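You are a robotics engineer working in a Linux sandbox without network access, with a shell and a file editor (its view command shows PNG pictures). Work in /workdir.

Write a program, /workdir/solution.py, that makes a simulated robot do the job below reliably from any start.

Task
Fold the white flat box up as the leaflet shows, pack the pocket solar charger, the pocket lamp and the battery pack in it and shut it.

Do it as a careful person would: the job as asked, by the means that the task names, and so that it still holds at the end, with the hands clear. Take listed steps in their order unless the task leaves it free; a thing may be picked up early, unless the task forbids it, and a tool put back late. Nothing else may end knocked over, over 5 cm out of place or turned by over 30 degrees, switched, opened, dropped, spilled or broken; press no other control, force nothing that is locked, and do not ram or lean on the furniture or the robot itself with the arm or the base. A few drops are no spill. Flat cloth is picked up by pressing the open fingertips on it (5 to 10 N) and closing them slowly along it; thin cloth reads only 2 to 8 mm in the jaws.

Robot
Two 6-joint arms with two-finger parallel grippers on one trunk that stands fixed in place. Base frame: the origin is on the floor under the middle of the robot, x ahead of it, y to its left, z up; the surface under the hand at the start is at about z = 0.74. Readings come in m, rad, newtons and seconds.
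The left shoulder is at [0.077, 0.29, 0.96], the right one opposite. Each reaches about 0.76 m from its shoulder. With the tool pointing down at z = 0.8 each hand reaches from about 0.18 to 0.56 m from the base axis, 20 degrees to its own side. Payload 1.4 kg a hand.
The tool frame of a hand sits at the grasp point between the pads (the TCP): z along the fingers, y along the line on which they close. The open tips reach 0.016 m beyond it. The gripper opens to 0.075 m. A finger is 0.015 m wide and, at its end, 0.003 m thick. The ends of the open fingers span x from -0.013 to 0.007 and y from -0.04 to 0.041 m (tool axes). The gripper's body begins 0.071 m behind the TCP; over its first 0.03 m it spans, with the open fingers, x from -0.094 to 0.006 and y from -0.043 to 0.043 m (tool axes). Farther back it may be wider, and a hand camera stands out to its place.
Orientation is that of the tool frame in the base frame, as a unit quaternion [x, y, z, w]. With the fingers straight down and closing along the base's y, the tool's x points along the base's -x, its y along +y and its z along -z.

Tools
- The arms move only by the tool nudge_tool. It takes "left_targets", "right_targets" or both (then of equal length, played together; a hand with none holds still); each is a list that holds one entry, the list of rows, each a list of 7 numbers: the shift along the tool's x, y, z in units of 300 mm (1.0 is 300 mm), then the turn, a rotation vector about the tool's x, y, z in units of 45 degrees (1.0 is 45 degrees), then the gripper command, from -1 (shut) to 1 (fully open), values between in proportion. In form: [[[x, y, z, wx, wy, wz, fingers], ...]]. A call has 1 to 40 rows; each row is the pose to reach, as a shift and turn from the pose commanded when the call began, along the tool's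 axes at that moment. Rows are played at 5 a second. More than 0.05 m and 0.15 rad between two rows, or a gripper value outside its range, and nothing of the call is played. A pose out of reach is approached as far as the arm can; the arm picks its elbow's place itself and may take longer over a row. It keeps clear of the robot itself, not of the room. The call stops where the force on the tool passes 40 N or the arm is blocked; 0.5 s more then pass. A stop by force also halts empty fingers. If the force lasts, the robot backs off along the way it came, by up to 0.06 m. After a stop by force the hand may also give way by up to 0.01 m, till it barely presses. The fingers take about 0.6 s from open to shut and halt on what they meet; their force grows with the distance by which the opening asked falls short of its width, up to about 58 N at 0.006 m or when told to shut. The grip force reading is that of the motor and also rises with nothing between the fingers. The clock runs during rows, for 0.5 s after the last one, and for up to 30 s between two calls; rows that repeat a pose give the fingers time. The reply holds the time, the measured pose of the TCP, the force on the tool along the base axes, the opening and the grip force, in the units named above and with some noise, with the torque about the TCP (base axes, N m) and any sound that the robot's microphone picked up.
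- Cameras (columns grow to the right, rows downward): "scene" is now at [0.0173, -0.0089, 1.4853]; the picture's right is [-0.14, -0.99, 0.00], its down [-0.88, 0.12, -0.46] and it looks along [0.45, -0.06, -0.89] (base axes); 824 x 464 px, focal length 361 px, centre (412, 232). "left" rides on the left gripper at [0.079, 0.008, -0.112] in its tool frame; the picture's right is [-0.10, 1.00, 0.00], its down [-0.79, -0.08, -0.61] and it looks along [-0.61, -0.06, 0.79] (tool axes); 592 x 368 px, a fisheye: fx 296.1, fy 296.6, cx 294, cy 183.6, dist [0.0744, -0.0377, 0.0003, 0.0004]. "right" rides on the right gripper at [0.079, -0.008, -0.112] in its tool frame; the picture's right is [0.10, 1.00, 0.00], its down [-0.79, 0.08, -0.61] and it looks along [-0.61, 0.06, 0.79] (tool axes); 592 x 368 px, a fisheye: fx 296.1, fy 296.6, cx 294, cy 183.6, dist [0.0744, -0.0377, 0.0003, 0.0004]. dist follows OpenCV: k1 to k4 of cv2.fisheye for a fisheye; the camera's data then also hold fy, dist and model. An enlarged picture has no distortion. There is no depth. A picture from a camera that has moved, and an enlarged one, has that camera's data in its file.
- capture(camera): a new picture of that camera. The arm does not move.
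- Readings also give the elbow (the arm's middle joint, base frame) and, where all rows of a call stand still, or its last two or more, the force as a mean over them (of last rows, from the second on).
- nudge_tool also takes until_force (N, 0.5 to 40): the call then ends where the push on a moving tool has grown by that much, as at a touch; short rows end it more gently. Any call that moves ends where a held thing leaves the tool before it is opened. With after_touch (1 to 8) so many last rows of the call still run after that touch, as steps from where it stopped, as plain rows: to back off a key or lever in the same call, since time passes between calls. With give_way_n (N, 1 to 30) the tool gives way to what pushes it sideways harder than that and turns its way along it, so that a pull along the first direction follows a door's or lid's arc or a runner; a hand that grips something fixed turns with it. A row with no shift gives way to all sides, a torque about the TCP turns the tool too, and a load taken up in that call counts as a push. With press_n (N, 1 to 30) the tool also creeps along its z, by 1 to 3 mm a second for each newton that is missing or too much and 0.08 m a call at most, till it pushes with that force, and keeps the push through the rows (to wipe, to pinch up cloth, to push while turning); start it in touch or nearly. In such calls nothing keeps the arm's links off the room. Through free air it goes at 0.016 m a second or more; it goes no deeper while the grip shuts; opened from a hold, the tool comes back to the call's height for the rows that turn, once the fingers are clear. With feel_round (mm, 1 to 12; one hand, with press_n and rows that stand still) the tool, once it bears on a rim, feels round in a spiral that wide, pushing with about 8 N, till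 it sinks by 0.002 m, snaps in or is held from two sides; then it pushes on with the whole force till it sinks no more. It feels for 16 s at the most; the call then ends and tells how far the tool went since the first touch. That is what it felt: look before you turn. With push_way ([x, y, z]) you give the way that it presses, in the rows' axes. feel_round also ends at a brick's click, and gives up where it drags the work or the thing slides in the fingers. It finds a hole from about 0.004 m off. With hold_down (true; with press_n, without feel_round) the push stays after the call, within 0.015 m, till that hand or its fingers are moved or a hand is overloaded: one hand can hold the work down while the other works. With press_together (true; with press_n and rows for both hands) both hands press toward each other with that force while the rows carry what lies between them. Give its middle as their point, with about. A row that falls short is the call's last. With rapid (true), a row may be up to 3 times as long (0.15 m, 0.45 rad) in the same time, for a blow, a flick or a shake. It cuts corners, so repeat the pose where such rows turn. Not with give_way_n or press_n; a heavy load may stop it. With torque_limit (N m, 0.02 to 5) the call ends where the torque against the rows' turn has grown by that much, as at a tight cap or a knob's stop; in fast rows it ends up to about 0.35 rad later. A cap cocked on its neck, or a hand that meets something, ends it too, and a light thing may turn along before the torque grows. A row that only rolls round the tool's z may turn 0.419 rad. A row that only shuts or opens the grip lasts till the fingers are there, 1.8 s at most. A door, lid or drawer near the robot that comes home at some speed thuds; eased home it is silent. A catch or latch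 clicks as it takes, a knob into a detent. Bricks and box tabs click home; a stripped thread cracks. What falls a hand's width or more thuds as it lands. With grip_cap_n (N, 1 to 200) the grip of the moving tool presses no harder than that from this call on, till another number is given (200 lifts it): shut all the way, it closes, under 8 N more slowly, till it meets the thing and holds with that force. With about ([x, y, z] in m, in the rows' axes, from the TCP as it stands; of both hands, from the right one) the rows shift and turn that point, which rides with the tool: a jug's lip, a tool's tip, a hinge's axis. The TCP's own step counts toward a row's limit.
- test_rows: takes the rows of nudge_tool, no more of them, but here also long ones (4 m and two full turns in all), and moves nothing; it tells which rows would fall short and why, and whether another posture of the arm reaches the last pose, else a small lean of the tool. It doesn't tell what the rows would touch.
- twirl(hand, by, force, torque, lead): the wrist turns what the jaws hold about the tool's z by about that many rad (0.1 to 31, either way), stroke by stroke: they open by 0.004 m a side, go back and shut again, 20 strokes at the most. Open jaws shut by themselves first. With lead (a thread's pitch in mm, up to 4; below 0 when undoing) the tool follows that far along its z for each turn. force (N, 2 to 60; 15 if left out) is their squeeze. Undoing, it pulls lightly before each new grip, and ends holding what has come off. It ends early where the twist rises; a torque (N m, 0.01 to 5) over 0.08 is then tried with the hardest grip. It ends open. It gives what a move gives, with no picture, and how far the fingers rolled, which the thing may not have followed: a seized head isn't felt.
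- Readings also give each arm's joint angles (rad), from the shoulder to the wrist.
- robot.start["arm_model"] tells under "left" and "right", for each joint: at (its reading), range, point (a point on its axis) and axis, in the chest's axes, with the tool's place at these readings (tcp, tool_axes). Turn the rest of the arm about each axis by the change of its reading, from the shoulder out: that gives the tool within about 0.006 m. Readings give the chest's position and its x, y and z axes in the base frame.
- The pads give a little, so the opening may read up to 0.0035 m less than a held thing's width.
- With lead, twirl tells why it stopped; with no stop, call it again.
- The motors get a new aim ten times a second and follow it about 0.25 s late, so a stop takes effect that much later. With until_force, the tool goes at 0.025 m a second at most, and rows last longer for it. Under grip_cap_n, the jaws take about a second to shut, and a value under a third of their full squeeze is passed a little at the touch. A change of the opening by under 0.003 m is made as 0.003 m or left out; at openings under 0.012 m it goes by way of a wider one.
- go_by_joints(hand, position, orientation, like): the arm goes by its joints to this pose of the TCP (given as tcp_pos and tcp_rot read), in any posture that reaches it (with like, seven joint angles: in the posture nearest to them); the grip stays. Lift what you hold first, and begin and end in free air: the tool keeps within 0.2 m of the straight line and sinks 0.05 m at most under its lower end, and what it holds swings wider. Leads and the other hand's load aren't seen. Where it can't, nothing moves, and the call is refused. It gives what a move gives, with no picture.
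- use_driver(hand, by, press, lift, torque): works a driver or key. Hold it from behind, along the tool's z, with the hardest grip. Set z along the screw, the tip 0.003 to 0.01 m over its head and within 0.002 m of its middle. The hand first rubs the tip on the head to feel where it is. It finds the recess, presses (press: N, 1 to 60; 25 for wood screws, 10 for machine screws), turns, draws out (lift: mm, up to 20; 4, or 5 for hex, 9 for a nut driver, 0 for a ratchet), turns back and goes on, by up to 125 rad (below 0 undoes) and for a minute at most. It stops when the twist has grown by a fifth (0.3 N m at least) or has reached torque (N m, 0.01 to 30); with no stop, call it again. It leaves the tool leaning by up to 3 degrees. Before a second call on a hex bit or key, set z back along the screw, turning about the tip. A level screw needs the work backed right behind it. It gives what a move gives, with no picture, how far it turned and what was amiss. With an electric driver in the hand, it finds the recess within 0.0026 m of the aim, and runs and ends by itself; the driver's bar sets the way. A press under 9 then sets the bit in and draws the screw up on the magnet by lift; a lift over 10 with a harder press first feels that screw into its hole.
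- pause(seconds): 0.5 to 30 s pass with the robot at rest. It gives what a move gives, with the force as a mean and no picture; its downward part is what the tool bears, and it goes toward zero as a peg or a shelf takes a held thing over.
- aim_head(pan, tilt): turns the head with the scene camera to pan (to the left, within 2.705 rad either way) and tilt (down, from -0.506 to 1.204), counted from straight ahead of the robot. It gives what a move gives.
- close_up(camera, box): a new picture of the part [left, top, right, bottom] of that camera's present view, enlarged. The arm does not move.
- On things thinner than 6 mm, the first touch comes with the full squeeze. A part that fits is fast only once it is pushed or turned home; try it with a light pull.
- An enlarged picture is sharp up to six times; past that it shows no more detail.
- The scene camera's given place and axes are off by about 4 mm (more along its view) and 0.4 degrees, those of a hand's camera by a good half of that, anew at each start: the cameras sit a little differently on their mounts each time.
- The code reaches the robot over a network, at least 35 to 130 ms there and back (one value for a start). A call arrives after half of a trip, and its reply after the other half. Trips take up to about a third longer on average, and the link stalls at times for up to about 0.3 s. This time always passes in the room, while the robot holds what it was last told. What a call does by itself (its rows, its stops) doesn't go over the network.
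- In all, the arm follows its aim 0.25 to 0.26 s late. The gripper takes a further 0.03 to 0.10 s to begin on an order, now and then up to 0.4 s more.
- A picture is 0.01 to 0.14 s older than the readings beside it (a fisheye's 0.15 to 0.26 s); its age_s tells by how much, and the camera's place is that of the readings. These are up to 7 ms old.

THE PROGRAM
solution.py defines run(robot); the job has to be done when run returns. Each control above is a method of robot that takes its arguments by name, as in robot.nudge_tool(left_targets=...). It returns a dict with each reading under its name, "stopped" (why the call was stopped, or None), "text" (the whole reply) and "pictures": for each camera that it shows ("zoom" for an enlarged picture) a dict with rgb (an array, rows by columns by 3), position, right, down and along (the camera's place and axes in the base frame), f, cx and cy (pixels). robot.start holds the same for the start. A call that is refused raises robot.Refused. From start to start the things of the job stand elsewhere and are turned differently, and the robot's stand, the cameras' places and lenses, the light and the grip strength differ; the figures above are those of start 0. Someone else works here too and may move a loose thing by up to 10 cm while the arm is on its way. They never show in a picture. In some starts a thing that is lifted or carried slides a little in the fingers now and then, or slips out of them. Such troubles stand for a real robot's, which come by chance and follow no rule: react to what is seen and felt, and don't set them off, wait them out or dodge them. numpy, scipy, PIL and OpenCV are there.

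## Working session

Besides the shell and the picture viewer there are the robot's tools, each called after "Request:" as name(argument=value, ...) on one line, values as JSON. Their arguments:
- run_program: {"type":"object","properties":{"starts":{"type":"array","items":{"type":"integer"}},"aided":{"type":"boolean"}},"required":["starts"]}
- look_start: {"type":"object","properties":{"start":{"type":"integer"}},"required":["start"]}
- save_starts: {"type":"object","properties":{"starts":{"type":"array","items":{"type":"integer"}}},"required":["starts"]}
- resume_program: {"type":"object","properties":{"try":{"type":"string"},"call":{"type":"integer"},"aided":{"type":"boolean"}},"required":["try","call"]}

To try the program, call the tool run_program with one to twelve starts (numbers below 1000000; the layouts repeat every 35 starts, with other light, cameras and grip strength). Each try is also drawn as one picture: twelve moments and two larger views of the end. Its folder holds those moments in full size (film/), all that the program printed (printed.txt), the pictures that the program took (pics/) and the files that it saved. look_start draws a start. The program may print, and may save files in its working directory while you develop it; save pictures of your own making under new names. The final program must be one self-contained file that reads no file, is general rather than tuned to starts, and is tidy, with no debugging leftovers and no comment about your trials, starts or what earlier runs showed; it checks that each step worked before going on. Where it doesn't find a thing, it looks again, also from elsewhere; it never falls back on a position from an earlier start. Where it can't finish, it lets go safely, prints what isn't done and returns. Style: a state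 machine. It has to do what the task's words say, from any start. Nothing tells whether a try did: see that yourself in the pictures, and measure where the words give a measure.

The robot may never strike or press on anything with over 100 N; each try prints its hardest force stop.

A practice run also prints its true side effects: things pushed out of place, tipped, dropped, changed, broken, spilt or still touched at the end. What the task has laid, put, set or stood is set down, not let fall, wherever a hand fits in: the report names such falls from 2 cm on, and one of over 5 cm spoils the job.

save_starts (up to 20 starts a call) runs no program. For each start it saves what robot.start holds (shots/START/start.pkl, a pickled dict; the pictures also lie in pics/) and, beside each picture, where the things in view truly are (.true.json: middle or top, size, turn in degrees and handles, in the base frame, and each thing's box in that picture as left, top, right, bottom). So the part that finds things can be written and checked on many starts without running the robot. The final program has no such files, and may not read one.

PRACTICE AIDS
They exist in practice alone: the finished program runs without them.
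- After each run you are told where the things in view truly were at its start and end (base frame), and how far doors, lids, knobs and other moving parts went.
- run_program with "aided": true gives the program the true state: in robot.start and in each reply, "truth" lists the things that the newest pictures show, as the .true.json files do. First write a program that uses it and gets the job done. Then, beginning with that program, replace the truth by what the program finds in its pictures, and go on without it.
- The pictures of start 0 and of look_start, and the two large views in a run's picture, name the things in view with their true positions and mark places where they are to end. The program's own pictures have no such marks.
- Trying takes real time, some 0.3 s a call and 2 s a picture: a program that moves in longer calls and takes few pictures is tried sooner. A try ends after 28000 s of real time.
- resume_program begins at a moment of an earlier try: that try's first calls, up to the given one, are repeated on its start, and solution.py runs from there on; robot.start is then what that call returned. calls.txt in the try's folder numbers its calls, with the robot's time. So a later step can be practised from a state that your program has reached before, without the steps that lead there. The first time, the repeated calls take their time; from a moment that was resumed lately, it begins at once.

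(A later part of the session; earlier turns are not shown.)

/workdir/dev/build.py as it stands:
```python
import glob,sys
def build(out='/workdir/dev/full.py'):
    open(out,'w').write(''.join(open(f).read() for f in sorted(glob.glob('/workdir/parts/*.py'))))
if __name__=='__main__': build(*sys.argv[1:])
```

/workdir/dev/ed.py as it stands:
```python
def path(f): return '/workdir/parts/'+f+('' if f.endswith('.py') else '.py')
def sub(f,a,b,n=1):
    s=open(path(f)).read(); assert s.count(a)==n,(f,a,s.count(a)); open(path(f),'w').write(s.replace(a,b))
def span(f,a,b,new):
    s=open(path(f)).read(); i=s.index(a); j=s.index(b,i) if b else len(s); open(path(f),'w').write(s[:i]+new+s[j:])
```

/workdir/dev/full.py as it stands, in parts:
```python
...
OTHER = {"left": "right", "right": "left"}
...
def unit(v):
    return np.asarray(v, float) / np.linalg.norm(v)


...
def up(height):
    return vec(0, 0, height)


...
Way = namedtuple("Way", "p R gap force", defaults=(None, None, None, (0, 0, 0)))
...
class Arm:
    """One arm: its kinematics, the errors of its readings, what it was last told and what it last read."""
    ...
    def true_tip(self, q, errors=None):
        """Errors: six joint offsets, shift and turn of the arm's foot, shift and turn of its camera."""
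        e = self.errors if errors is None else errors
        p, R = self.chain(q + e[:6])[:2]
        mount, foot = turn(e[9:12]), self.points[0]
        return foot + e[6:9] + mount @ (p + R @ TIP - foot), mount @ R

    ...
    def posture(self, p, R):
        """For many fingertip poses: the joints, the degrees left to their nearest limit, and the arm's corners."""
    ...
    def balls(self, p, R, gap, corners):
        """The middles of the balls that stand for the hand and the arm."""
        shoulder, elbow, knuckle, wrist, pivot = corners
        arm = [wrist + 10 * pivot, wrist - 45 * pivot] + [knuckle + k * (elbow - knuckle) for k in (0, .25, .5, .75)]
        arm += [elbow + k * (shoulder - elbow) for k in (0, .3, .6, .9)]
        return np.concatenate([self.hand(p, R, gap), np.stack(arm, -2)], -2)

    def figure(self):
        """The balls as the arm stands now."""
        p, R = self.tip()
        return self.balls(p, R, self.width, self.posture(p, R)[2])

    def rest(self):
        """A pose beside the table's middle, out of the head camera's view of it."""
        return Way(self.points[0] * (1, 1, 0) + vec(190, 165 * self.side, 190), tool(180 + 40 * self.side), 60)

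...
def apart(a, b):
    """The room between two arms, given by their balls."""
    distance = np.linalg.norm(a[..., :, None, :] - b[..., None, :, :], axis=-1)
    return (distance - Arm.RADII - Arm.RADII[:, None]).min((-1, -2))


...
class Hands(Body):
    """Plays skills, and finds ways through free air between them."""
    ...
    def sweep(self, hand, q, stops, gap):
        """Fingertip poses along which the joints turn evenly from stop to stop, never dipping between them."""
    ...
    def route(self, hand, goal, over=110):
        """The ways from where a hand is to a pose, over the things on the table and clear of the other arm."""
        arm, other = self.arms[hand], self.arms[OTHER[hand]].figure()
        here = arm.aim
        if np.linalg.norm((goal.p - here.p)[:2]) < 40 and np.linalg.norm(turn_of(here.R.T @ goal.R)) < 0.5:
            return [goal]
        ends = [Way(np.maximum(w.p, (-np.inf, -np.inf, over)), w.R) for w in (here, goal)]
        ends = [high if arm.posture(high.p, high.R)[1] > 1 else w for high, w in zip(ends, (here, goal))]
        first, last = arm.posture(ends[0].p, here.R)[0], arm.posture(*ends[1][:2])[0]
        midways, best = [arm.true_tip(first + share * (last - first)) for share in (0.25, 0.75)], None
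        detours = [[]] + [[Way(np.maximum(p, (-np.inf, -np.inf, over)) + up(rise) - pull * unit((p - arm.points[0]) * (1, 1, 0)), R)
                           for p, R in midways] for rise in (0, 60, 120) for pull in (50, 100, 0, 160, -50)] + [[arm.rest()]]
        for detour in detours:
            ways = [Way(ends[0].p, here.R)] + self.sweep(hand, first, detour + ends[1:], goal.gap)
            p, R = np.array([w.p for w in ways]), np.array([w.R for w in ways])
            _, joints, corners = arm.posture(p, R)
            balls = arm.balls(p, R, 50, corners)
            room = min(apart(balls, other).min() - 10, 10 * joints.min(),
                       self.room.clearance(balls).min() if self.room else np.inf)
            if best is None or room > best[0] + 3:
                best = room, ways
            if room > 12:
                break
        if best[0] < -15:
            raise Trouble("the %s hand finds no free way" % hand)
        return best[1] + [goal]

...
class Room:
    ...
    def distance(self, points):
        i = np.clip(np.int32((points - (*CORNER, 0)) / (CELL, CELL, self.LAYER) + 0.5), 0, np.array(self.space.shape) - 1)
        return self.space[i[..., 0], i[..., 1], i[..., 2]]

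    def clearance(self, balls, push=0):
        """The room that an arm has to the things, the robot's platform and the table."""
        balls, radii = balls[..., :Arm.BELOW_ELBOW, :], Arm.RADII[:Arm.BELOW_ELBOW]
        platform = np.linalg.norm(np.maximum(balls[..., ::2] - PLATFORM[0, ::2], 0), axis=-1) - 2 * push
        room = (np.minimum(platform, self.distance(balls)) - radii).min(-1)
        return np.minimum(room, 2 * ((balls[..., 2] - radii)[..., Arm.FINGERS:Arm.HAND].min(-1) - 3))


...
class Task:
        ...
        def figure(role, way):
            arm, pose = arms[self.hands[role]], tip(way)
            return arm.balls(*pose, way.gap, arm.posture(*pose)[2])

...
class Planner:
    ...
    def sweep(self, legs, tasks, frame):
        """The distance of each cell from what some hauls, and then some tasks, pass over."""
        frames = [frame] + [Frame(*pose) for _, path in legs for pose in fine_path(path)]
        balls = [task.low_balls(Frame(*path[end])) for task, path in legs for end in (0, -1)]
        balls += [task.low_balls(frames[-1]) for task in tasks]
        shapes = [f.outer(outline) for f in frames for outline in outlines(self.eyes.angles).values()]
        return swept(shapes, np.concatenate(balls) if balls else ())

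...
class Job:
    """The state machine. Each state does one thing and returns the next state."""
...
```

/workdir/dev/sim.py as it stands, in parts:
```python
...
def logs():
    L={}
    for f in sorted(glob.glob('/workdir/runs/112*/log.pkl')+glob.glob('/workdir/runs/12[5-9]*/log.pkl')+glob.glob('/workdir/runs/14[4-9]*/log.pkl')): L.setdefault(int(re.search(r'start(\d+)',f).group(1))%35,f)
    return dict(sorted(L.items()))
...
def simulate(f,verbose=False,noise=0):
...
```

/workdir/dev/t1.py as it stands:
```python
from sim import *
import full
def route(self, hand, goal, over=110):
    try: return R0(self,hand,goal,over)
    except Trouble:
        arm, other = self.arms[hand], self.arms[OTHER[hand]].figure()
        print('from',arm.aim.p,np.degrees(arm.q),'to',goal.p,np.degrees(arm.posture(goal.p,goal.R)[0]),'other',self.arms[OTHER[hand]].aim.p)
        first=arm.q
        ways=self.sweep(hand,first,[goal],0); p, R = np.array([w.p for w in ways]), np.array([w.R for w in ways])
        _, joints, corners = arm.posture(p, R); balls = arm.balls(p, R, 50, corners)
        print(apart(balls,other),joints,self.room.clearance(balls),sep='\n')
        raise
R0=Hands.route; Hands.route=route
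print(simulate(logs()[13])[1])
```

```bash
cd /workdir/dev; cat > t0.py <<'E'
from ed import *
span('25_play',"        midways, best = [arm.true_tip","        for detour in detours:",'''
        def midway(share, rise, pull):
            p, R = arm.true_tip(first + share * (last - first))
            return Way(np.maximum(p, (-np.inf, -np.inf, over)) + up(rise) - pull * unit((p - arm.points[0]) * (1, 1, 0)), R)

        detours = [[]] + [[midway(share, rise, pull) for share in shares]
                          for shares, rise in (((0.25, 0.75), 0), ((0.25, 0.75), 60), ((0.45, 0.95), 30), ((0.05, 0.55), 30),
                                               ((0.25, 0.75), 120))
                          for pull in (50, 100, 0, 160, -50)] + [[arm.rest()]]
        best = None
''')
E
python3 t0.py; python3 build.py; OMP_NUM_THREADS=1 python3 t1.py; cat /workdir/parts/40_see.py
```

```text
from [ 249.8 -465.   190. ] [-40.8   5.7 106.4  67.9  90.   -0.8] to [606.9 -38.   98. ] [20.4 54.7 61.5 24.8 74.8  9.3] other [471.5 144.6  12.7]
[406.7 403.3 393.5 353.6 308.6 259.3 206.4 151.3  97.3]
[24.9 29.7 28.8 26.3 23.8 21.3 18.9 16.4 13.8]
[ 67.2  42.   -8.  -38.  -38.  -38.  -38.  -26.9  30.1]
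FAIL 59s cpu5 Hl(564,41,-171) Sl0:b(280,240) rs13 TROUBLE in fold: the right hand finds no free way


# ---------------------------------------------------------------------------------------------------- the seeing

def cut_edges():
    """For the panels whose corrugated edge shows when they stand: points on that edge and their outward normals."""
    edges = {}
    for name, panel in PANELS.items():
        if name.endswith(("side", "ear", "inner wall", "wing", "flap")):
            outline, points = np.array(panel.outline), []
            for a, b in zip(outline, np.roll(outline, -1, 0)):
                outward = unit(b - a)[::-1] * (1, -1)
                outward *= np.sign(outward @ (a - outline.mean(0)))
                if outward @ np.cross((*panel.axis, 0), up(-1))[:2] > -0.5 and not (name.endswith("side") and abs(outward[0]) > 0.5):
                    n = int(np.linalg.norm(b - a) / 3)
                    points += [(*p, THICKNESS / 2, *outward, 0) for p in np.linspace(a, b, 2 * n + 1)[1::2]]
            edges[name] = np.hsplit(np.array(points), 2)
    return edges


CUT_EDGES = cut_edges()
FACES = {name: np.array([(*p, z) for z in (0.8, THICKNESS) for p in panel.outline]) for name, panel in PANELS.items()}


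def climb(score, x, steps, rounds):
    """The best place near x, by ever smaller steps along each axis."""
    x, steps, best = np.array(x, float), np.array(steps, float), score(x)
    for _ in range(rounds):
        for _ in range(5):
            before = best
            for step in np.r_[np.diag(steps), -np.diag(steps)]:
                value = score(x + step)
                if value > best:
                    x, best = x + step, value
            if best == before:
                break
        steps /= 2
    return x, best


def box_candidates(view, angles, count=3):
    """Poses at which the box, a bright shape on dark ground, fits the picture best."""
    pixels = view.pixels(PLAN)
    light = cv2.copyMakeBorder(sample(tones(view.rgb), pixels)[..., 0], 60, 60, 60, 60, cv2.BORDER_REPLICATE)
    shapes, fits = outlines(angles).values(), []
    for yaw in range(-180, 180, 5):
        shape = np.zeros((121, 121), np.uint8)
        for outline in shapes:
            paint(shape, (outline @ rz(yaw).T)[:, 1::-1] / CELL + 60, 1)
        ring = cv2.dilate(shape, np.ones((7, 7))) - shape
        lining = shape - cv2.erode(shape, np.ones((7, 7)))
        fit = cv2.matchTemplate(light, np.float32(lining / lining.sum() - ring / ring.sum()), cv2.TM_CCORR)
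        fit *= view.shows(pixels) & (np.linalg.norm(PLAN, axis=-1) < 900)
        fits.append((fit.max(), *PLAN.reshape(-1, 3)[fit.argmax(), :2], yaw))
    chosen = []
    for _, *pose in sorted(fits, reverse=True):
        if all(abs(wrap(pose[2] - other[2])) > 25 for other in chosen):
            chosen.append(pose)
    return chosen[:count]


def colours(view, box):
    """The tones of the table around the flat blank, and those of the blank."""
    picture = tones(view.rgb)
    ring, lining = (view.pixels(box.outer(RIM + k * RIM_NORMALS)) for k in (16, -12))
    around = sample(picture, ring[view.shows(ring)])
    table = np.median(around[around[:, 1] >= np.percentile(around[:, 1], 35)], 0)
    return table, np.median(sample(picture, lining[view.shows(lining)]), 0)


def item_candidates(view, table, hidden, name, near=None):
    """The places where something of a thing's colour and shape lies in full view, and how well each fits."""
    item, found = ITEMS[name], []
    own, corners = np.array(item.colour, bool), block(item.size, -1)
    balanced = view.rgb * np.exp(vec(1, 0, -1) * (table[1] - 0.1) / 2 - table[0])
    vivid = balanced[..., own].min(-1) - balanced[..., ~own].max(-1) > item.strength
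    mask = cv2.morphologyEx(np.uint8(vivid & (hidden == 0)), cv2.MORPH_CLOSE, np.ones((5, 5)))
    for outline in cv2.findContours(mask, cv2.RETR_EXTERNAL, cv2.CHAIN_APPROX_SIMPLE)[0]:
        hull = np.float32(cv2.convexHull(outline)[:, 0])
        middle, sides, yaw = cv2.minAreaRect(np.float32(view.ground(hull, item.size[2] / 2)[:, :2]))
        size = sides[0] * sides[1] / (item.size[0] * item.size[1])
        if size < 0.3 or (size > 2.2 and not near) or not view.shows(hull, 1).all():
            continue

        def overlap(pose):
            model = cv2.convexHull(np.float32(view.pixels(Frame(*pose).outer(corners))))
            shared = cv2.intersectConvexConvex(model, hull)[0]
            return shared / (cv2.contourArea(model) + cv2.contourArea(hull) - shared)

        starts = [near.pose] if near else [(*middle, yaw), (*middle, yaw + 90)]
        pose, fit = max((climb(overlap, start, (4, 4, 8), 5) for start in starts), key=lambda f: f[1])
        found.append((Frame(*pose), fit))
    return found


class Sight:
    """A picture of the head camera, read for where it shows card and where bare table."""

    def __init__(self, view, table, white, arms, room):
        self.view, self.table, self.white = view, table, white
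        self.hidden = np.zeros(view.rgb.shape[:2], np.uint8)
        for balls in arms:
            sizes = (Arm.RADII + 14) * view.focal[0] / np.maximum((balls - view.place) @ view.axes[:, 2], 50)
            for pixel, size in zip(np.clip(view.pixels(balls), -9999, 9999), sizes):
                cv2.circle(self.hidden, tuple(map(int, pixel)), int(size), 1, -1)
        paint_hull(self.hidden, view.pixels(np.maximum(PLATFORM, (60, -np.inf, 0))), 1)
        clear = self.hidden == 0
        if room:
            ground = view.ground(np.stack(np.meshgrid(*map(np.arange, view.size)), -1))
            clear &= lookup((room.inside > 5) & (distance_from(room.taken) > 5), ground)
        light, blue = np.moveaxis((tones(view.rgb) - table) / (white - table), -1, 0)
        self.card = np.float32(np.clip(4 * np.maximum(light, 0.85 * blue) - 2.1, -1, 1) * clear)
        brown = white[1] - tones(view.rgb, 1.3)[..., 1]
        self.brown = np.float32(np.clip(brown / 0.25, 0, 1) * (brown < 0.8) * (self.hidden == 0))

    def ignore(self, items):
        for name, frame in items.items():
            for image in (self.card, self.brown):
                paint_hull(image, self.view.pixels(frame.outer(block(ITEMS[name].size, 4))), 0)
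        return self

    def in_view(self):
        pixels = self.view.pixels(PLAN)
        return self.view.shows(pixels) & (sample(self.hidden, pixels) == 0)

    def bare_table(self):
        """The cells of the plan that have the table's colour."""
        light, blue = np.moveaxis(sample(tones(self.view.rgb, 1.2), self.view.pixels(PLAN)) - self.table, -1, 0)
        contrast = self.table[1] - self.white[1]
        return self.in_view() & (-0.7 < light) & (light < 0.36) & (-0.42 * contrast < blue) & (blue < 0.16)

    def silhouette(self, frame, moves):
        mask = np.zeros(self.card.shape, np.uint8)
        for name, face in FACES.items():
            paint_hull(mask, self.view.pixels(frame.outer(face @ moves[name][0].T + moves[name][1])), 1)
        return mask

    def score(self, pose, moves):
        """Square millimetres of card under the model, less those of table, plus its cut edges that are seen."""
        frame, view = Frame(*pose), self.view
        mask = self.silhouette(frame, moves)
        area = cv2.mean(self.card, mask)[0] * cv2.countNonZero(mask) * ((frame.origin - view.place) @ view.axes[:, 2] / view.focal[0]) ** 2
        points = frame.outer(np.concatenate([p @ moves[name][0].T + moves[name][1] for name, (p, _) in CUT_EDGES.items()]))
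        normals = np.concatenate([n @ moves[name][0].T for name, (_, n) in CUT_EDGES.items()]) @ frame.axes.T
        facing = np.clip(2 * normals @ unit(view.place - frame.origin), 0, 1)
        return area + 24 * facing @ sample(self.brown, view.pixels(points))

    def agreement(self, pose, angles):
        """The share of the band along the model's outline that looks as it should."""
        mask = self.silhouette(Frame(*pose), hinges(angles))
        band = (cv2.dilate(mask, np.ones((13, 13))) > cv2.erode(mask, np.ones((13, 13)))) & (self.card != 0)
        return np.mean((self.card[band] > 0) == (mask[band] > 0)) if band.sum() > 600 else np.nan

    def place_box(self, pose, angles, coarse=8):
        moves = hinges(angles)
        return climb(lambda x: self.score(x, moves), pose, (coarse, coarse, coarse / 3), int(np.log2(coarse)) + 2)

    def fit_box(self, pose, guesses, free):
        """The pose and the free angles that fit best, starting from the best of some guesses at the angles."""
        (pose, _), angles = max(((self.place_box(pose, angles), angles) for angles in guesses), key=lambda fit: fit[0][1])
        for name in free:
            trials = ({**angles, name: angle} for angle in (angles[name], *range(0, 130, 3)))
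            angles = max(trials, key=lambda trial: self.score(pose, hinges(trial)) - 0.5 * abs(trial[name] - angles[name]))
        x, _ = climb(lambda x: self.score(x[:3], hinges({**angles, **dict(zip(free, x[3:]))})),
                     (*pose, *(angles[name] for name in free)), (2, 2, 0.7, *[4] * len(free)), 3)
        return x[:3], {**angles, **dict(zip(free, x[3:]))}


class Eyes:
    """The head camera, and what it has last seen of the box and the three things."""

    GAZES = ((-0.3, 1.1), (0.25, 1.1), (-0.85, 1.1), (-0.3, 0.85))

    def __init__(self, hands):
        self.hands, self.correction, self.gaze = hands, np.zeros((2, 3)), None
        self.wide = self.colours = self.room = self.box = None
        self.angles, self.items, self.doubted = dict(FLAT), {}, {}

    def view(self, picture):
        view = View(picture)
        return view.moved((self.correction @ view.axes.T).ravel())

    def sight(self, picture, arms=None):
        return Sight(self.view(picture), *self.colours, arms or self.hands.figures(), self.room)

    def capture(self, gaze):
        if gaze != self.gaze:
            self.hands.call("aim_head", pan=gaze[0], tilt=gaze[1])
        self.gaze, self.wide = gaze, self.hands.call("capture", camera="scene")["pictures"]["scene"]
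        return self.wide

    def close_up(self, points, margin):
        wide = self.view(self.wide)
        pixels = wide.pixels(np.concatenate([points + (x, y, 0) for x in (-margin, margin) for y in (-margin, margin)]))
        half = wide.size * np.clip((np.ptp(pixels, axis=0) / wide.size).max(), 0.2, 1) / 2
        middle = np.clip((pixels.min(0) + pixels.max(0)) / 2, half, wide.size - half)
        box = [int(edge) for edge in (*(middle - half), *(middle + half))]
        return self.sight(self.hands.call("close_up", camera="scene", box=box)["pictures"]["zoom"])

    def find_blank(self):
        """Find the flat blank anew. Its known shape also tells how the camera sits on its mount."""
        for gaze in self.GAZES:
            wide, fits = self.view(self.capture(gaze)), []
            for pose in box_candidates(wide, FLAT):
                self.colours = colours(wide, Frame(*pose))
                sight = self.sight(self.wide)
                pose = sight.place_box(pose, FLAT)[0]
                fits.append((sight.agreement(pose, FLAT), *pose))
            for _, *pose in sorted(np.nan_to_num(fits).tolist(), reverse=True):
                self.box = Frame(*pose)
                self.colours = colours(wide, self.box)
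                sight = self.close_up(self.box.outer(RIM), 25)
                self.box = Frame(*sight.place_box(pose, FLAT, 4)[0])
                by, _, share = align(sight.view, self.box, sight.hidden, (6, 0.01), (12, 8, 4, 2.5, 2))
                if share > 0.7:
                    self.correction = self.correction + by.reshape(2, 3) @ sight.view.axes
                    return
        raise Trouble("the flat box is not to be seen")

    def loose(self):
        """The outlines of what may be moved."""
        return ([self.box.outer(outline) for outline in outlines(self.angles).values()]
                + [frame.outer(block(ITEMS[name].size)) for name, frame in self.items.items()])

    def in_tray(self, frame):
        return (abs(self.box.inner(frame.outer(block((60, 25, 0))))[:, :2]) < (54, 97)).all()

    def box_lies_at(self, box):
        """What is in the tray goes along with it."""
        for name, frame in self.items.items():
            if self.in_tray(frame):
                place = box.outer(self.box.inner(frame.origin))
                self.items[name] = Frame(*place[:2], frame.pose[2] + box.pose[2] - self.box.pose[2])
        self.box = box

    def spot(self, sight, names, least):
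        """Note where the sight shows the things, and return those that it does not show."""
        missing = []
        for name in names:
            expected = self.items.get(name, self.box).origin
            found = [(fit - np.linalg.norm(frame.origin - expected) / 1000, frame)
                     for frame, fit in item_candidates(sight.view, sight.table, sight.hidden, name)
                     if fit > (0.4 if self.in_tray(frame) else least) and np.linalg.norm(frame.origin - expected) < 600]
            if found:
                self.items[name] = max(found, key=lambda f: f[0])[1]
            else:
                missing.append(name)
        return missing

    def find_items(self, names):
        """Look closely where the things were, then over the whole table, then all round with the hands aside."""
        def missing_from_close(names):
            known = [self.items[name].origin for name in names if name in self.items]
            return self.spot(self.close_up(np.array(known), 70), names, 0.8) if known else names

        names, usual = missing_from_close(names), self.gaze
        for hand, gazes in ((None, [usual]), ("right", self.GAZES), ("left", self.GAZES)):
            if names and hand:
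                self.hands.go(hand, self.hands.arms[hand].aside())
            for gaze in gazes:
                if names:
                    self.spot(self.sight(self.capture(gaze)), names, 0.7)
                    names = missing_from_close(names)
        if self.gaze != usual:
            self.capture(usual)
        if names:
            raise Trouble("the %s is not to be seen" % names[0])

    def fit(self, pose, guesses, free):
        sight = self.close_up(Frame(*pose).outer(np.concatenate([footprint(angles) for angles in guesses])), 25)
        pose, angles = sight.ignore(self.items).fit_box(pose, guesses, free)
        return sight, pose, angles

    def find_box(self, guesses, free):
        """Fit the box's pose and free angles where it was, or else wherever it is. Gives the sight that showed it."""
        sight, pose, angles = self.fit(self.box.pose, guesses, free)
        for gaze in (self.gaze, *self.GAZES, None):
            if sight.agreement(pose, angles) > 0.85:
                self.box_lies_at(Frame(*pose[:2], wrap(pose[2])))
                self.angles = angles
                return sight
            if gaze:
                wide = self.sight(self.capture(gaze)).ignore(self.items)
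                starts = [(start, angles) for angles in guesses for start in box_candidates(wide.view, angles)]
                starts += [(self.box.pose + (x, y, 0), guesses[0]) for x in (-60, 0, 60) for y in (-60, 0, 60)]
                pose = max((wide.place_box(*start) for start in starts), key=lambda fit: fit[1])[0]
                sight, pose, angles = self.fit(pose, guesses, free)
        raise Trouble("the box is not to be seen")

    def doubt(self, name, frame):
        """Break off over a thing that seems moved, unless a good look has already shown that this is just where it is."""
        before, self.doubted[name] = self.doubted.get(name), frame
        if not before or np.linalg.norm(before.origin - frame.origin) > 4 or abs(sind(before.pose[2] - frame.pose[2])) > 0.07:
            raise Trouble("the %s seems to have been moved" % name)

    def confirm_box(self):
        """With the hands over the box, see that it still lies where it was."""
        sight = self.close_up(self.box.outer(footprint(self.angles)), 25).ignore(self.items)
        if sight.agreement(self.box.pose, self.angles) < 0.72:
            self.doubt("box", self.box)

    def confirm_item(self, name, calibration):
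        """With a hand over a thing, see through that hand's camera just where it lies."""
        hand, frame = calibration.arm.name, self.items[name]
        view, _ = calibration.view(self.hands.call("capture", camera=hand)["pictures"][hand])
        seen, fit = max(item_candidates(view, np.median(calibration.tables, 0), 0, name, frame),
                        key=lambda found: found[1], default=(frame, 0))
        if fit < 0.6 or np.linalg.norm(seen.origin - frame.origin) > 16 or (fit > 0.85 and abs(seen.pose[2] - frame.pose[2]) > 15):
            self.doubt(name, frame)
            return frame
        return seen if fit > 0.85 else frame
```

```bash
cd /workdir/dev; cat > t1.py <<'E'
from sim import *
import full
def route(self, hand, goal, over=110):
    try: return R0(self,hand,goal,over)
    except Trouble:
        arm, other = self.arms[hand], self.arms[OTHER[hand]].figure()
        first=arm.q; last=arm.posture(goal.p,goal.R)[0]
        for pull in (100,160,220):
            st=[]
            for s in (.45,.95):
                p,R=arm.true_tip(first+s*(last-first)); st.append(Way(p-pull*unit((p-arm.points[0])*(1,1,0)),R))
            ways=self.sweep(hand,first,st+[goal],0); p, R = np.array([w.p for w in ways]), np.array([w.R for w in ways])
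            _, joints, corners = arm.posture(p, R); balls = arm.balls(p, R, 50, corners)
            print(pull,apart(balls,other),joints,self.room.clearance(balls),(self.room.distance(balls[:,:17])-Arm.RADII[:17]).argmin(1),sep='\n')
        print(goal.R, arm.balls(goal.p,goal.R,0,arm.posture(goal.p,goal.R)[2]))
        raise
R0=Hands.route; Hands.route=route
print(simulate(logs()[13])[1])
E
OMP_NUM_THREADS=1 python3 t1.py
```

```text
100
[406.9 404.3 378.2 337.9 299.3 256.9 211.1 162.9 113.9 110.2 106.2 101.5  98.7  97.4  97.3]
[26.6 31.9 32.1 32.3 37.1 37.7 36.4 35.2 33.9 30.6 27.2 23.9 20.5 17.2 13.8]
[ 66.6  83.3  57.   31.6  -8.  -38.  -38.  -38.  -11.6 -14.   -9.    6.   11.4  22.   30.1]
[ 4  7  7  9  9  9  9  8 13 13 13 13 15 15 15]
160
[407.2 405.  376.3 341.6 311.5 278.6 243.2 205.7 166.7 127.  117.3 110.3 106.  104.2 101.9  98.4  96.7  96.5  97.3]
[26.5 25.4 22.3 19.3 23.6 27.9 32.2 36.5 40.8 42.3 39.1 36.  32.8 29.7 26.5 23.3 20.2 17.  13.8]
[ 66.   96.6  97.   87.9  57.   32.    7.3 -13.  -33.   -8.8  -9.5  -8.5 -12.8 -11.6  -4.    6.   14.6  22.   30.1]
[ 8  4  9  9  9  9  9  9  9  9 14 14 13 13 13 13 15 15 15]
220
[407.8 401.4 397.5 374.4 354.2 330.7 305.1 277.7 248.8 218.7 188.1 157.5 141.6 128.1 117.2 109.2 104.2 102.  102.3  98.6  96.6  96.3  97.3]
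[24.5 20.9 15.6 10.4  5.1  9.2 13.3 17.4 21.5 25.6 29.7 33.8 38.  42.3 39.9 36.6 33.4 30.1 26.9 23.6 20.4 17.1 13.8]
[ 62.6  85.5  91.5  88.7  84.3 102.6  91.1  73.8  57.   42.   23.8  17.9  -1.9  -6.4  -5.3  -9.   -9.   -9.   -4.    6.   14.8  22.   30.1]
[ 3  8  9  6  9  9  9  9  9  9  9  9  9  9 14 14 13 13 13 13 15 15 15]
[[-0.8 -0.4  0.5]
 [-0.1  0.9  0.5]
 [-0.6  0.3 -0.8]] [[ 606.4  -40.4  104.3]
 [ 606.4  -40.4  104.3]
 [ 599.6  -51.4  127.9]
 [ 599.6  -51.4  127.9]
 [ 576.3 -114.8  151.6]
 [ 546.9  -44.5  175.9]
 [ 651.3 -102.5  206.9]
 [ 621.9  -32.1  231.1]
 [ 586.3  -73.7  176.5]
 [ 622.2  -67.8  202.9]
 [ 580.   -91.8  221.4]
 [ 474.2 -111.5  150.1]
 [ 518.1 -104.2  182.4]
 [ 547.8 -118.4  254.3]
 [ 587.8 -103.5  288.9]
 [ 511.4 -132.   318.1]
 [ 453.7 -153.4  331.7]
 [ 396.  -174.9  345.3]
 [ 338.3 -196.4  358.9]
 [ 280.5 -217.9  372.5]
 [ 219.9 -240.4  326.7]
 [ 159.3 -263.   281. ]
 [  98.7 -285.5  235.2]]
FAIL 59s cpu5 Hl(564,41,-171) Sl0:b(280,240) rs13 TROUBLE in fold: the right hand finds no free way
```

```bash
cd /workdir/dev; sed -i 's/for pull in (50, 100, 0, 160, -50)\]/for pull in (50, 100, 0, 160, 220, -50)]/' ../parts/25_play.py; python3 build.py; cat > ../solution.py <<'E'
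import sys; sys.path.insert(0,'/workdir/dev')
from dj import *
Job.MOST_TROUBLES=5
E
cd ..; python3 -c "import solution"; cd dev; (OMP_NUM_THREADS=1 nohup python3 sim.py 13 > /tmp/s13.txt 2>&1 &)
```

```text
(no output)
```

Request:
run_program(starts=[158], aided=true)

```text
start 158: the program ran to its end; ended at 430 s after 239 calls; force stops 1, the hardest at 40 N; side effects: none; picture: runs/146_start158/film.png
truly, at the start (base frame, m): white flat box middle [0.495, -0.134, 0.741], turned -98.0 degrees; pocket solar charger middle [0.273, 0.127, 0.748], turned 144.0 degrees; white flat box inside top [0.496, -0.134, 0.743], turned -98.0 degrees; pocket lamp middle [0.341, 0.042, 0.749], turned 85.0 degrees; battery pack middle [0.542, 0.073, 0.749], turned 59.0 degrees; white flat box inner wall middle [0.365, -0.116, 0.741], turned to -0.0 degrees (shut 90.0, open 0.0); white flat box wall top middle [0.391, -0.12, 0.741], turned to -0.0 degrees (shut 90.0, open 0.0); white flat box left front ear middle [0.43, -0.005, 0.741], turned to -0.0 degrees (shut 90.0, open 0.0); white flat box front wall middle [0.416, -0.123, 0.741], turned to -0.0 degrees (shut 90.0, open 0.0); white flat box right front ear middle [0.397, -0.241, 0.741], turned to -0.0 degrees (shut 90.0, open 0.0); white flat box left side middle [0.511, -0.016, 0.741], turned to 0.0 degrees (shut 90.0, open 0.0); white flat box right side middle [0.478, -0.252, 0.741], turned to 0.0 degrees (shut 90.0, open 0.0); white flat box back wall middle [0.573, -0.145, 0.741], turned to -0.0 degrees (shut 90.0, open 0.0); white flat box right back ear middle [0.556, -0.263, 0.741], turned to 0.0 degrees (shut 90.0, open 0.0); white flat box left back ear middle [0.589, -0.027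, 0.741], turned to 0.0 degrees (shut 90.0, open 0.0); white flat box lid middle [0.646, -0.155, 0.741], turned to -0.0 degrees (shut 90.0, open 0.0)
truly, at the end (base frame, m): white flat box middle [0.445, -0.065, 0.741], turned -128.0 degrees; pocket solar charger middle [0.273, 0.127, 0.748], turned 144.0 degrees; white flat box inside top [0.446, -0.066, 0.743], turned -128.0 degrees; pocket lamp middle [0.288, -0.416, 0.749], turned -30.0 degrees; battery pack middle [0.613, 0.141, 0.749], turned 60.0 degrees; box leaflet middle [0.58, -0.518, 0.873], turned -95.0 degrees; red plug middle [0.277, -0.782, 0.746], turned 0.0 degrees; white flat box right back ear middle [0.443, -0.195, 0.763], turned to -11.7 degrees (shut 90.0, open 0.0); yellow plug middle [0.337, -0.777, 0.746], turned 0.0 degrees; white flat box right lid wing middle [0.502, -0.246, 0.742], turned to 0.1 degrees (shut 90.0, open 0.0); white flat box right side middle [0.384, -0.143, 0.764], turned to 84.7 degrees (shut 90.0, open 0.0); white flat box right front ear middle [0.317, -0.098, 0.763], turned to -11.7 degrees (shut 90.0, open 0.0); green plug middle [0.307, -0.847, 0.746], turned 0.0 degrees
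truly, parts that move: white flat box inner wall turns from 90 (shut) to 0 (open) degrees: -0 at the start, -0 to -0 on the way, -0 at the end; white flat box wall top turns from 90 (shut) to 0 (open) degrees: -0 at the start, -0 to -0 on the way, -0 at the end; white flat box left front ear turns from 90 (shut) to 0 (open) degrees: -0 at the start, -0 to 0.3 on the way, 0.3 at the end; white flat box front wall turns from 90 (shut) to 0 (open) degrees: -0 at the start, -0 to 0.3 on the way, 0.1 at the end; white flat box right front ear turns from 90 (shut) to 0 (open) degrees: -0 at the start, -27.9 to -0 on the way, -11.7 at the end; white flat box left side turns from 90 (shut) to 0 (open) degrees: 0 at the start, -1 to 1.4 on the way, 0.1 at the end; white flat box right side turns from 90 (shut) to 0 (open) degrees: 0 at the start, 0 to 146.3 on the way, 84.7 at the end; white flat box back wall turns from 90 (shut) to 0 (open) degrees: -0 at the start, -1 to 0.4 on the way, 0 at the end
Sr0:l(280,-420) #76 While in 'shift': the lamp seems to have been moved.
Hl(405,-115,-8) #89 While in 'haul': the left jaws read 35.6 mm.
Hl(404,-121,-8) rs/r2 [rs83] Sr15:l(280,-420) Hr(414,-81,-36) Sl30:b(600,140) ls/l13 #185 While in 'fold': the left jaws read 35.9 mm.
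[ls-1] ls/l9 #198 While in 'fold': the left jaws read 35.4 mm.
[ls-2] ls/l5 #212 While in 'fold': the left jaws read 35.1 mm.
[ls-2] Hr(435,-60,-37) ls/l9 #236 While in 'fold': the left jaws read 35.9 mm.
Not done: fold up the left side; turn in the right ears; turn in the left ears; roll the front wall over and lock it; bend up the right wing; bend up the left wing; bend up the flap; pack the solar charger; pack the lamp; pack the battery pack; shut the lid.
t430
```

```bash
cd /workdir; cat /tmp/s13.txt; cut -c1-200 runs/146_start158/trace.txt; ls runs/146_start158/pics | tail -30
```

```text
13 ok 773s cpu31 Hl(564,41,-171) Sl0:b(280,240) rs13 !roomr-8 !roomr-8 Hl(544,81,-111) Sl42:l(260,-300) Hl(484,61,-31) ls15 re10 Sr15:s(280,-420) Hr(424,1,59) le17 li8 lw17 f15 Hl(324,81,29) rw11 sc20 l15 bp16 Hl(384,81,69) l12
  agree #4 0.90
  agree #4 0.76
  agree #4 0.67
  agree #39 0.93
  seen #40 [ 485.  -135.    -7.7]  
cal [(9, array([-0.3,  1. ,  0.5, -0.6, -0.8, -0.3]), array([-10.9,  -2.8,   0.3]), '0.68')]
  agree #70 0.93
  seen #71 [ 485.  -135.    -7.7]  
cal [(9, array([-0.3,  1. ,  0.5, -0.6, -0.8, -0.3]), array([-10.9,  -2.8,   0.3]), '0.68'), (9, array([-0. ,  0.9,  0.4, -0.7, -1.4,  0.5]), array([-7.1, -6.7, -1.1]), '0.83')]
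== Sr0:l(280,-420) #71 t117 [ 485.  -135.    -7.7] 
  0 #75 r(-187 152 43) F(1 2 -0) w55.9  
TROUBLE #76 the lamp seems to have been moved
== recover #76
  agree #80 0.93
  seen #81 [ 485.  -135.    -7.7]  
== Hl(405,-115,-8) #81 t137 [ 485.  -135.    -7.7] 
  agree #86 0.93
  0 #86 l(75 128 17) F(-1 0 0) w40.0  
  1 #87 l(69 130 4) F(2 1 -4) w40.0  
  2 #88 l(68 121 4) F(2 -2 -4) w40.3  
  3 #89 l(67 119 2) F(3 -2 -8) w35.6  
TROUBLE #89 the left jaws read 35.6 mm
== recover #89
  agree #93 0.93
  seen #94 [ 484.  -141.    -8.3]  
== Hl(404,-121,-8) #94 t163 [ 484.  -141.    -8.3] 
  agree #99 0.92
  0 #99 l(74 128 19) F(2 -0 -1) w39.8  
  1 #100 l(70 128 4) F(-0 1 -5) w39.8  
  2 #101 l(66 110 4) F(3 -3 -2) w39.8  box(-2 -8 -0|0)
  3 #102 l(65 110 -0) F(1 -1 -7) w38.5  box(-2 -9 -0|0)
  0 #104 l(75 120 101) F(-1 1 1) w42.4  box(6 1 1|0)
  agree #106 0.93
  seen #107 [ 411.  -121.    -7.7]  
== rs/r2 #107 t190 [ 411.  -121.    -7.7] 17
  agree #112 0.93
  0 #112 r(73 -127 18) F(0 -1 1) w39.8  
  1 #113 r(68 -129 5) F(2 -1 -5) w39.8  
  2 #114 r(67 -112 6) F(-1 0 -0) w39.8  box(-2 8 0|0)
  3 #115 r(66 -112 1) F(1 1 -9) w38.5  box(-2 9 0|0)
  4 #117 r(73 -110 20) F(1 1 -0) w38.2 rs 50 box(3 -2 2|0)
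  5 #118 r(72 -120 11) F(1 1 -1) w38.5 rs 21 box(1 -2 1|0)
  6 #122 l(-29 54 15) F(-0 1 0) w0.0 r(72 -121 11) F(1 -0 1) w38.5  box(1 -2 1|0)
  7 #123 l(-36 54 0) F(-1 -1 -11) w0.0 r(72 -121 11) F(-2 0 2) w38.5  box(1 -2 1|0)
  8 #124 l(-36 53 1) F(-0 -1 -9) w0.0 r(72 -99 61) F(1 1 0) w42.4  box(-1 -3 0|0)
  9 #127 l(-36 53 1) F(0 -1 -12) w0.0 r(1 -161 9) F(-0 0 -2) w0.0  box(-1 -3 0|0)
  10 #129 l(-36 54 0) F(1 -1 -13) w0.0 r(5 -73 21) F(-2 6 -10) w0.0 rfe -28 rs 146 rbe -28 box(2 -2 2|0)
  11 #130 l(-30 85 100) F(1 1 0) w0.0 r(4 -123 93) F(-1 1 2) w0.0 rfe -12 rs 85 rbe -12 box(3 -1 2|0)
  agree #133 0.89
  seen #134 [ 415.  -121.    -6.3] rs83 
== Sr15:l(280,-420) #134 t245 [ 415.  -121.    -6.3] 
  0 #138 r(-37 191 43) F(2 3 0) w56.4  
  confirm lamp [ 1.5 -0.8  0. ]
  0 #140 r(-35 191 42) F(-0 -0 -0) w56.4  
  1 #141 r(-35 190 6) F(1 -0 -0) w33.0  
  0 #146 r(-98 -308 7) F(1 -1 -3) w33.0  
  1 #147 r(-100 -307 76) F(-1 0 0) w41.1  
  agree #149 0.90
  seen #150 [ 414.5 -121.    -6. ]  
== Hr(414,-81,-36) #150 t277 [ 414.5 -121.    -6. ] 
  agree #155 0.92
  0 #155 r(0 -96 59) F(1 1 1) w36.1  
  1 #156 r(2 -96 27) F(-1 0 -1) w2.1 rs 90 
  0 #158 r(2 -95 99) F(-0 0 2) w35.9 rs 85 box(-1 3 0|0)
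  agree #160 0.91
  seen #161 [416.5 -78.  -36.2]  
== Sl30:b(600,140) #161 t295 [416.5 -78.  -36.2] 
  0 #165 l(4 189 45) F(1 0 0) w59.8  
  confirm battery pack [-0.5  2.2  0. ]
  0 #167 l(3 194 45) F(0 -1 1) w59.8  
  1 #168 l(3 195 8) F(1 -0 -0) w37.2  
  0 #173 l(22 286 11) F(0 -0 1) w37.2  
  1 #174 l(19 285 85) F(-1 -1 1) w45.2  
  agree #176 0.92
  seen #177 [416.5 -78.  -36. ]  
== ls/l13 #177 t320 [416.5 -78.  -36. ] 16
  agree #182 0.91
  0 #182 l(74 127 18) F(1 -0 -1) w40.3  
  1 #183 l(70 126 3) F(3 -0 -6) w40.0  
  2 #184 l(71 121 5) F(-1 -3 -4) w40.6  
  3 #185 l(69 118 3) F(2 -1 -8) w35.9  
TROUBLE #185 the left jaws read 35.9 mm
== recover #185
  agree #189 0.92
  seen #190 [415.  -80.  -36.5] ls-1 
== ls/l9 #190 t343 [415.  -80.  -36.5] 16
  agree #195 0.91
  0 #195 l(75 127 20) F(1 0 -0) w39.8  
  1 #196 l(71 128 4) F(-1 0 -6) w39.8  
  2 #197 l(72 123 4) F(-2 -3 -2) w40.0  
  3 #198 l(70 120 2) F(2 -1 -9) w35.4  
TROUBLE #198 the left jaws read 35.4 mm
== recover #198
  agree #202 0.91
  seen #203 [415.5 -80.  -36.7] ls-2 
== ls/l5 #203 t366 [415.5 -80.  -36.7] 16
  agree #208 0.90
  0 #208 l(72 126 14) F(1 0 1) w39.5  
   STOP 209 stopped in row 4 (left hand): the force on the tool passed its limit at 40 N (the readings
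  1 #210 l(68 125 3) F(2 -0 -6) w39.5  
  2 #211 l(69 120 3) F(1 -2 -3) w39.8  
  3 #212 l(68 117 2) F(1 -1 -8) w35.1  
TROUBLE #212 the left jaws read 35.1 mm
== recover #212
  agree #216 0.92
  seen #217 [415.  -79.5 -36.7] ls-2 
== Hr(435,-60,-37) #217 t390 [415.  -79.5 -36.7] 
  agree #222 0.93
  0 #222 r(-0 -98 57) F(1 1 -0) w35.9  
  1 #223 r(0 -98 28) F(-0 -1 -1) w2.1 rs 90 
  0 #225 r(3 -98 97) F(0 1 1) w35.9 rs 85 box(3 -4 -1|0)
  agree #227 0.92
  seen #228 [435.5 -65.  -37.3]  
== ls/l9 #228 t408 [435.5 -65.  -37.3] 22
  agree #233 0.92
  0 #233 l(73 127 18) F(-2 -0 1) w40.3  
  1 #234 l(69 127 4) F(-2 -0 -4) w40.3  
  2 #235 l(71 120 4) F(1 -3 -3) w40.3  
  3 #236 l(69 118 2) F(-0 -1 -8) w35.9  
TROUBLE #236 the left jaws read 35.9 mm
== recover #236
209_zoom.json
209_zoom.png
210_zoom.json
210_zoom.png
215_zoom.json
215_zoom.png
223_zoom.json
223_zoom.png
224_zoom.json
224_zoom.png
229_zoom.json
229_zoom.png
237_zoom.json
237_zoom.png
238_zoom.json
238_zoom.png
243_zoom.json
243_zoom.png
252_zoom.json
252_zoom.png
253_zoom.json
253_zoom.png
259_zoom.json
259_zoom.png
264_zoom.json
264_zoom.png
265_zoom.json
265_zoom.png
270_zoom.json
270_zoom.png
```

```bash
cd /workdir/runs/146_start158; sed -n '178,190p' calls.txt | cut -c1-150; ls pics | grep png | tr '\n' ' '; cat /workdir/parts/28_view.py
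```

```text
178 325.9 s nudge_tool
179 327.1 s nudge_tool
180 327.8 s nudge_tool
181 328.6 s nudge_tool
182 328.6 s close_up
183 330.0 s nudge_tool
184 331.8 s nudge_tool
185 333.9 s nudge_tool
186 336.1 s nudge_tool
187 337.8 s nudge_tool
188 343.1 s nudge_tool
189 343.2 s close_up
190 343.5 s close_up
000_left.png 000_right.png 000_scene.png 005_scene.png 006_zoom.png 007_scene.png 008_zoom.png 009_scene.png 011_scene.png 015_left.png 019_left.png 022_left.png 026_left.png 030_left.png 034_left.png 037_left.png 041_left.png 045_left.png 048_zoom.png 049_zoom.png 052_right.png 056_right.png 060_right.png 064_right.png 067_right.png 071_right.png 076_right.png 080_right.png 083_right.png 086_zoom.png 087_zoom.png 093_right.png 098_zoom.png 099_zoom.png 105_zoom.png 114_zoom.png 115_zoom.png 121_zoom.png 129_zoom.png 130_zoom.png 136_zoom.png 161_zoom.png 162_zoom.png 168_right.png 179_zoom.png 180_zoom.png 185_zoom.png 191_zoom.png 192_zoom.png 198_left.png 209_zoom.png 210_zoom.png 215_zoom.png 223_zoom.png 224_zoom.png 229_zoom.png 237_zoom.png 238_zoom.png 243_zoom.png 252_zoom.png 253_zoom.png 259_zoom.png 264_zoom.png 265_zoom.png 270_zoom.png 

# ---------------------------------------------------------------------------------------------------- the cameras

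class View:
    """A picture and its camera."""

    def __init__(self, picture):
        self.rgb = picture["rgb"]
        self.place = np.array(picture["position"]) * 1000 - TABLE
        u, _, v = np.linalg.svd(np.c_[picture["right"], picture["down"], picture["along"]])
        self.axes = u @ v
        self.focal = vec(picture["f"], picture.get("fy", picture["f"]))
        self.centre = vec(picture["cx"], picture["cy"]) - 0.5
        self.fisheye = picture["dist"] if picture.get("model") == "fisheye" else None
        self.size = vec(*self.rgb.shape[1::-1])

    def at(self, place, axes):
        view = copy.copy(self)
        view.place, view.axes = place, axes
        return view

    def moved(self, by):
        return self.at(self.place + by[:3], turn(by[3:]) @ self.axes)

    def pixels(self, points):
        d = (points - self.place) @ self.axes
        if self.fisheye is None:
            return self.centre + self.focal * d[..., :2] / np.maximum(d[..., 2:], 1)
        r = np.linalg.norm(d[..., :2], axis=-1, keepdims=True)
        angle = np.minimum(np.arctan2(r, d[..., 2:]), 1.45)
        return self.centre + self.focal * d[..., :2] * self.bend(angle) / (r + 1e-9)

    def bend(self, angle):
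        return angle * np.polyval([*self.fisheye[::-1], 1], angle ** 2)

    def ground(self, pixels, height=0):
        """The places at a height over the table that the pixels show."""
        rays = (pixels - self.centre) / self.focal
        if self.fisheye is not None:
            bent, angles = np.linalg.norm(rays, axis=-1, keepdims=True) + 1e-9, np.linspace(0, 1.4, 50)
            rays = rays / bent * np.tan(np.interp(bent, self.bend(angles), angles))
        rays = np.insert(rays, 2, 1, -1) @ self.axes.T
        return self.place - rays * (self.place[2] - height) / np.minimum(rays[..., 2:], -0.05)

    def shade(self, points):
        """Where the points seem to lie on the table top."""
        return self.place + (points - self.place) * self.place[2] / (self.place[2] - points[..., 2:])

    def shows(self, pixels, border=4):
        return ((pixels > border) & (pixels < self.size - border)).all(-1)


def sample(image, pixels):
    rows = np.float32(pixels).reshape(len(pixels), -1, 2)
    values = cv2.remap(image, rows, None, cv2.INTER_LINEAR, borderMode=cv2.BORDER_REPLICATE)
    return values.reshape(pixels.shape[:-1] + image.shape[2:])


def paint(image, pixels, value):
    cv2.fillPoly(image, [np.int32(np.round(np.clip(pixels, -9999, 9999) * 16))], value, shift=4)
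    return image


def paint_hull(image, pixels, value):
    return paint(image, cv2.convexHull(np.float32(pixels)), value)


def blank_rim():
    """Points along the edge of the flat blank and its slots, with their outward normals."""
    shapes = [panel.outline for panel in PANELS.values()] + SLOTS
    card = np.zeros((1700, 2200), np.uint8)
    for shape in shapes:
        paint(card, (np.array(shape) + 170) * 5, int(shape not in SLOTS))
    rim = []
    for shape in map(np.array, shapes):
        for a, b in zip(shape, np.roll(shape, -1, 0)):
            n, across = int(np.linalg.norm(b - a) / 4), unit(b - a)[::-1] * (1, -1)
            for p, normal in itertools.product(np.linspace(a, b, 2 * n + 1)[1::2], (across, -across)):
                inside, *outside = sample(card, (p + 170 + np.outer((-1, 0.8, 2, 3, 4.2), normal)) * 5)
                if inside and not any(outside):
                    rim.append((*p, THICKNESS, *normal, 0))
    return np.hsplit(np.array(rim), 2)


RIM, RIM_NORMALS = blank_rim()


def edge_offsets(grey, pixels, normals, reach):
    """How far along each normal the card's edge lies, and whether there is one."""
    steps, white = np.arange(-reach - 2, reach + 2.1, 0.5), np.percentile(grey, 97)
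    profile = sample(grey, pixels[:, None] + normals[:, None] * steps[:, None])
    fall = (profile[:, :-4] - profile[:, 4:]) * (profile[:, :-4] > 0.54 * white)
    best = np.clip(np.argmax(fall * (1 - 0.3 * (steps[2:-2] / reach) ** 2), 1), 1, fall.shape[1] - 2)
    a, b, c = (fall[np.arange(len(best)), best + k] for k in (-1, 0, 1))
    return steps[best + 2] + 0.5 * np.clip(0.5 * (a - c) / np.minimum(a - 2 * b + c, -1e-3), -1, 1), b > 0.09 * white


def align(view, box, hidden, doubt, reaches, by=np.zeros(6)):
    """Move a camera until the blank's rim lies on its picture. Gives the move, its weight and the share that fits."""
    grey = cv2.GaussianBlur(np.float32(view.rgb.min(2)), (0, 0), 0.6)
    rim, outward = box.outer(RIM), RIM_NORMALS @ box.axes.T
    rim = rim - np.outer(((view.place - rim) * outward).sum(1) > 0, up(0.6 * THICKNESS))
    prior, steps = np.diag(np.repeat(doubt, 3) ** -2.0), np.repeat((0.1, 1e-4), 3)
    for reach in reaches:
        now = view.moved(by)
        pixels = now.pixels(rim)
        normals = (now.pixels(rim + np.cross(up(1), outward)) - pixels)[:, ::-1] * (-1, 1)
        normals /= np.linalg.norm(normals, axis=1, keepdims=True) + 1e-9
        offsets, found = edge_offsets(grey, pixels, normals, reach)
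        seen = view.shows(pixels) & (sample(hidden, pixels) == 0)
        J = np.array([((view.moved(by + d).pixels(rim) - pixels) * normals).sum(1) for d in np.diag(steps)]).T / steps
        change = np.zeros(6)
        for slack in (3, 3, 3, 1, 1, 1, 1, 1):
            miss = offsets - J @ change
            weights = (seen & found) / (1 + (miss / max(0.25 * slack * reach, 0.4)) ** 2) ** 2
            weight = J.T @ (J * weights[:, None])
            change = np.linalg.solve(weight + prior, J.T @ (weights * offsets) - prior @ by)
        by = by + change
    return by, weight + prior, (seen & found & (abs(miss) < 1)).sum() / max(seen.sum(), 0.3 * len(rim))


class Calibration:
    """Learns the errors of one arm's readings from its camera's pictures of the flat blank."""

    DOUBT = np.r_[np.radians((1, 1.5, 1.5, 3, 3, 3)), 12, 12, 8, np.radians((1, 1, 1)), 2, 2, 2.5, np.radians((.3, .3, .3))]
    SCATTER = np.r_[0.7, 0.7, 0.7, np.radians((0.2, 0.2, 0.2))]
    OWN_FINGERS = vec((9, -7, 2), (9, 7, 2), (9, 48, -85), (9, -48, -85), (-15, -7, 2), (-15, 7, 2), (-60, 30, -45), (-60, -30, -45))

    def __init__(self, arm, picture):
        view = View(picture)
        self.arm, self.sightings, self.tables = arm, [], []
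        self.lens = view.at(arm.read_R.T @ (view.place - arm.read_p) - TIP, arm.read_R.T @ view.axes)
        corners = self.lens.pixels(self.OWN_FINGERS)
        corners = np.r_[corners, corners * (1, 0) + (0, view.size[1])]
        self.hidden = paint_hull(np.zeros(view.rgb.shape[:2], np.uint8), corners, 1)

    def camera(self, q, errors):
        p, R = self.arm.true_tip(q, errors)
        return p + R @ (self.lens.place + errors[12:15]), R @ turn(errors[15:]) @ self.lens.axes

    def miss(self, q, errors, place, axes):
        p, R = self.camera(q, errors)
        return np.r_[p - place, turn_of(R @ axes.T)]

    def forget(self):
        self.sightings, self.tables = [], []
        self.adopt(np.zeros(18))

    def adopt(self, errors):
        self.arm.errors = errors
        self.arm.aim = Way(*self.arm.true_tip(self.arm.q), *self.arm.aim[2:])

    def poses(self, box, room, other, count=9):
        """Poses that show much of the blank and together tell the most about the errors, nearest first."""
        draw, arm = np.random.default_rng(0).uniform, self.arm
        p = box.origin + draw((-250, -330, 80), (200, 330, 170), (12000, 3))
        R = Rotation.from_euler("XZY", draw((-45, 0, -15), (45, 360, 45), p.shape), True).as_matrix() @ rx(180)
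        q, joints, corners = arm.posture(p, R)
        balls = arm.balls(p, R, 0, corners)
        good = np.flatnonzero((joints > 6) & (room.clearance(balls) > 35) & (balls[..., 2].min(1) > 60))
        good = good[apart(balls[good], other) > 50]
        rim = (box.outer(RIM[::8]) - p[good, None]) @ R[good]
        pixels = self.lens.pixels(rim)
        seen = self.lens.shows(pixels, 15) & (sample(self.hidden, pixels) == 0)
        good = good[np.argsort(-(seen * np.minimum(1, 330 / np.linalg.norm(rim - self.lens.place, axis=-1)) ** 2).sum(1))[:120]]
        slopes = {i: np.array([self.miss(q[i], e, *self.camera(q[i], np.zeros(18))) for e in np.diag(self.DOUBT / 100)])
                  * 100 / self.SCATTER for i in good}
        known, chosen = np.eye(18), []
        while slopes and len(chosen) < count:
            chosen.append(max(slopes, key=lambda i: np.linalg.slogdet(known + slopes[i] @ slopes[i].T)[1]))
            slope = slopes.pop(chosen[-1])
            known += slope @ slope.T
        here = arm.q
        while chosen:
            i = min(chosen, key=lambda i: abs(q[i] - here).max())
            here = q[i]
            chosen.remove(i)
            yield Way(p[i], R[i], 0)

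    def view(self, picture):
        """The picture from where the camera truly was, and the joints' readings at that time."""
        view = View(picture)
        R = view.axes @ self.lens.axes.T
        q = self.arm.inverse(view.place - R @ (self.lens.place + TIP), R, self.arm.read_q)[0]
        return view.at(*self.camera(q, self.arm.errors)), q

    def add(self, picture, box):
        view, q = self.view(picture)
        turns = itertools.product((0, -0.07, 0.07), (0, -0.07, 0.07)) if len(self.sightings) < 3 else [(0, 0)]
        fits = [align(view, box, self.hidden, (30, 0.15), (30, 22, 15, 10, 6, 4, 2.5, 2),
                      np.r_[0, 0, 0, view.axes[:, :2] @ start]) for start in turns]
        by, weight, share = max(fits, key=lambda fit: fit[2])
        if share > 0.45:
            view, spread = view.moved(by), np.linalg.inv(weight) + np.diag(self.SCATTER ** 2)
            self.sightings.append((q, view.place, view.axes, np.linalg.inv(np.linalg.cholesky(spread))))
            self.adopt(optimize.least_squares(self.misses, self.arm.errors / self.DOUBT, loss="soft_l1").x * self.DOUBT)
            self.tables.append(colours(view, box)[0])

    def misses(self, scaled):
        return np.concatenate([scaled] + [whiten @ self.miss(q, scaled * self.DOUBT, place, axes)
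                                          for q, place, axes, whiten in self.sightings])
```

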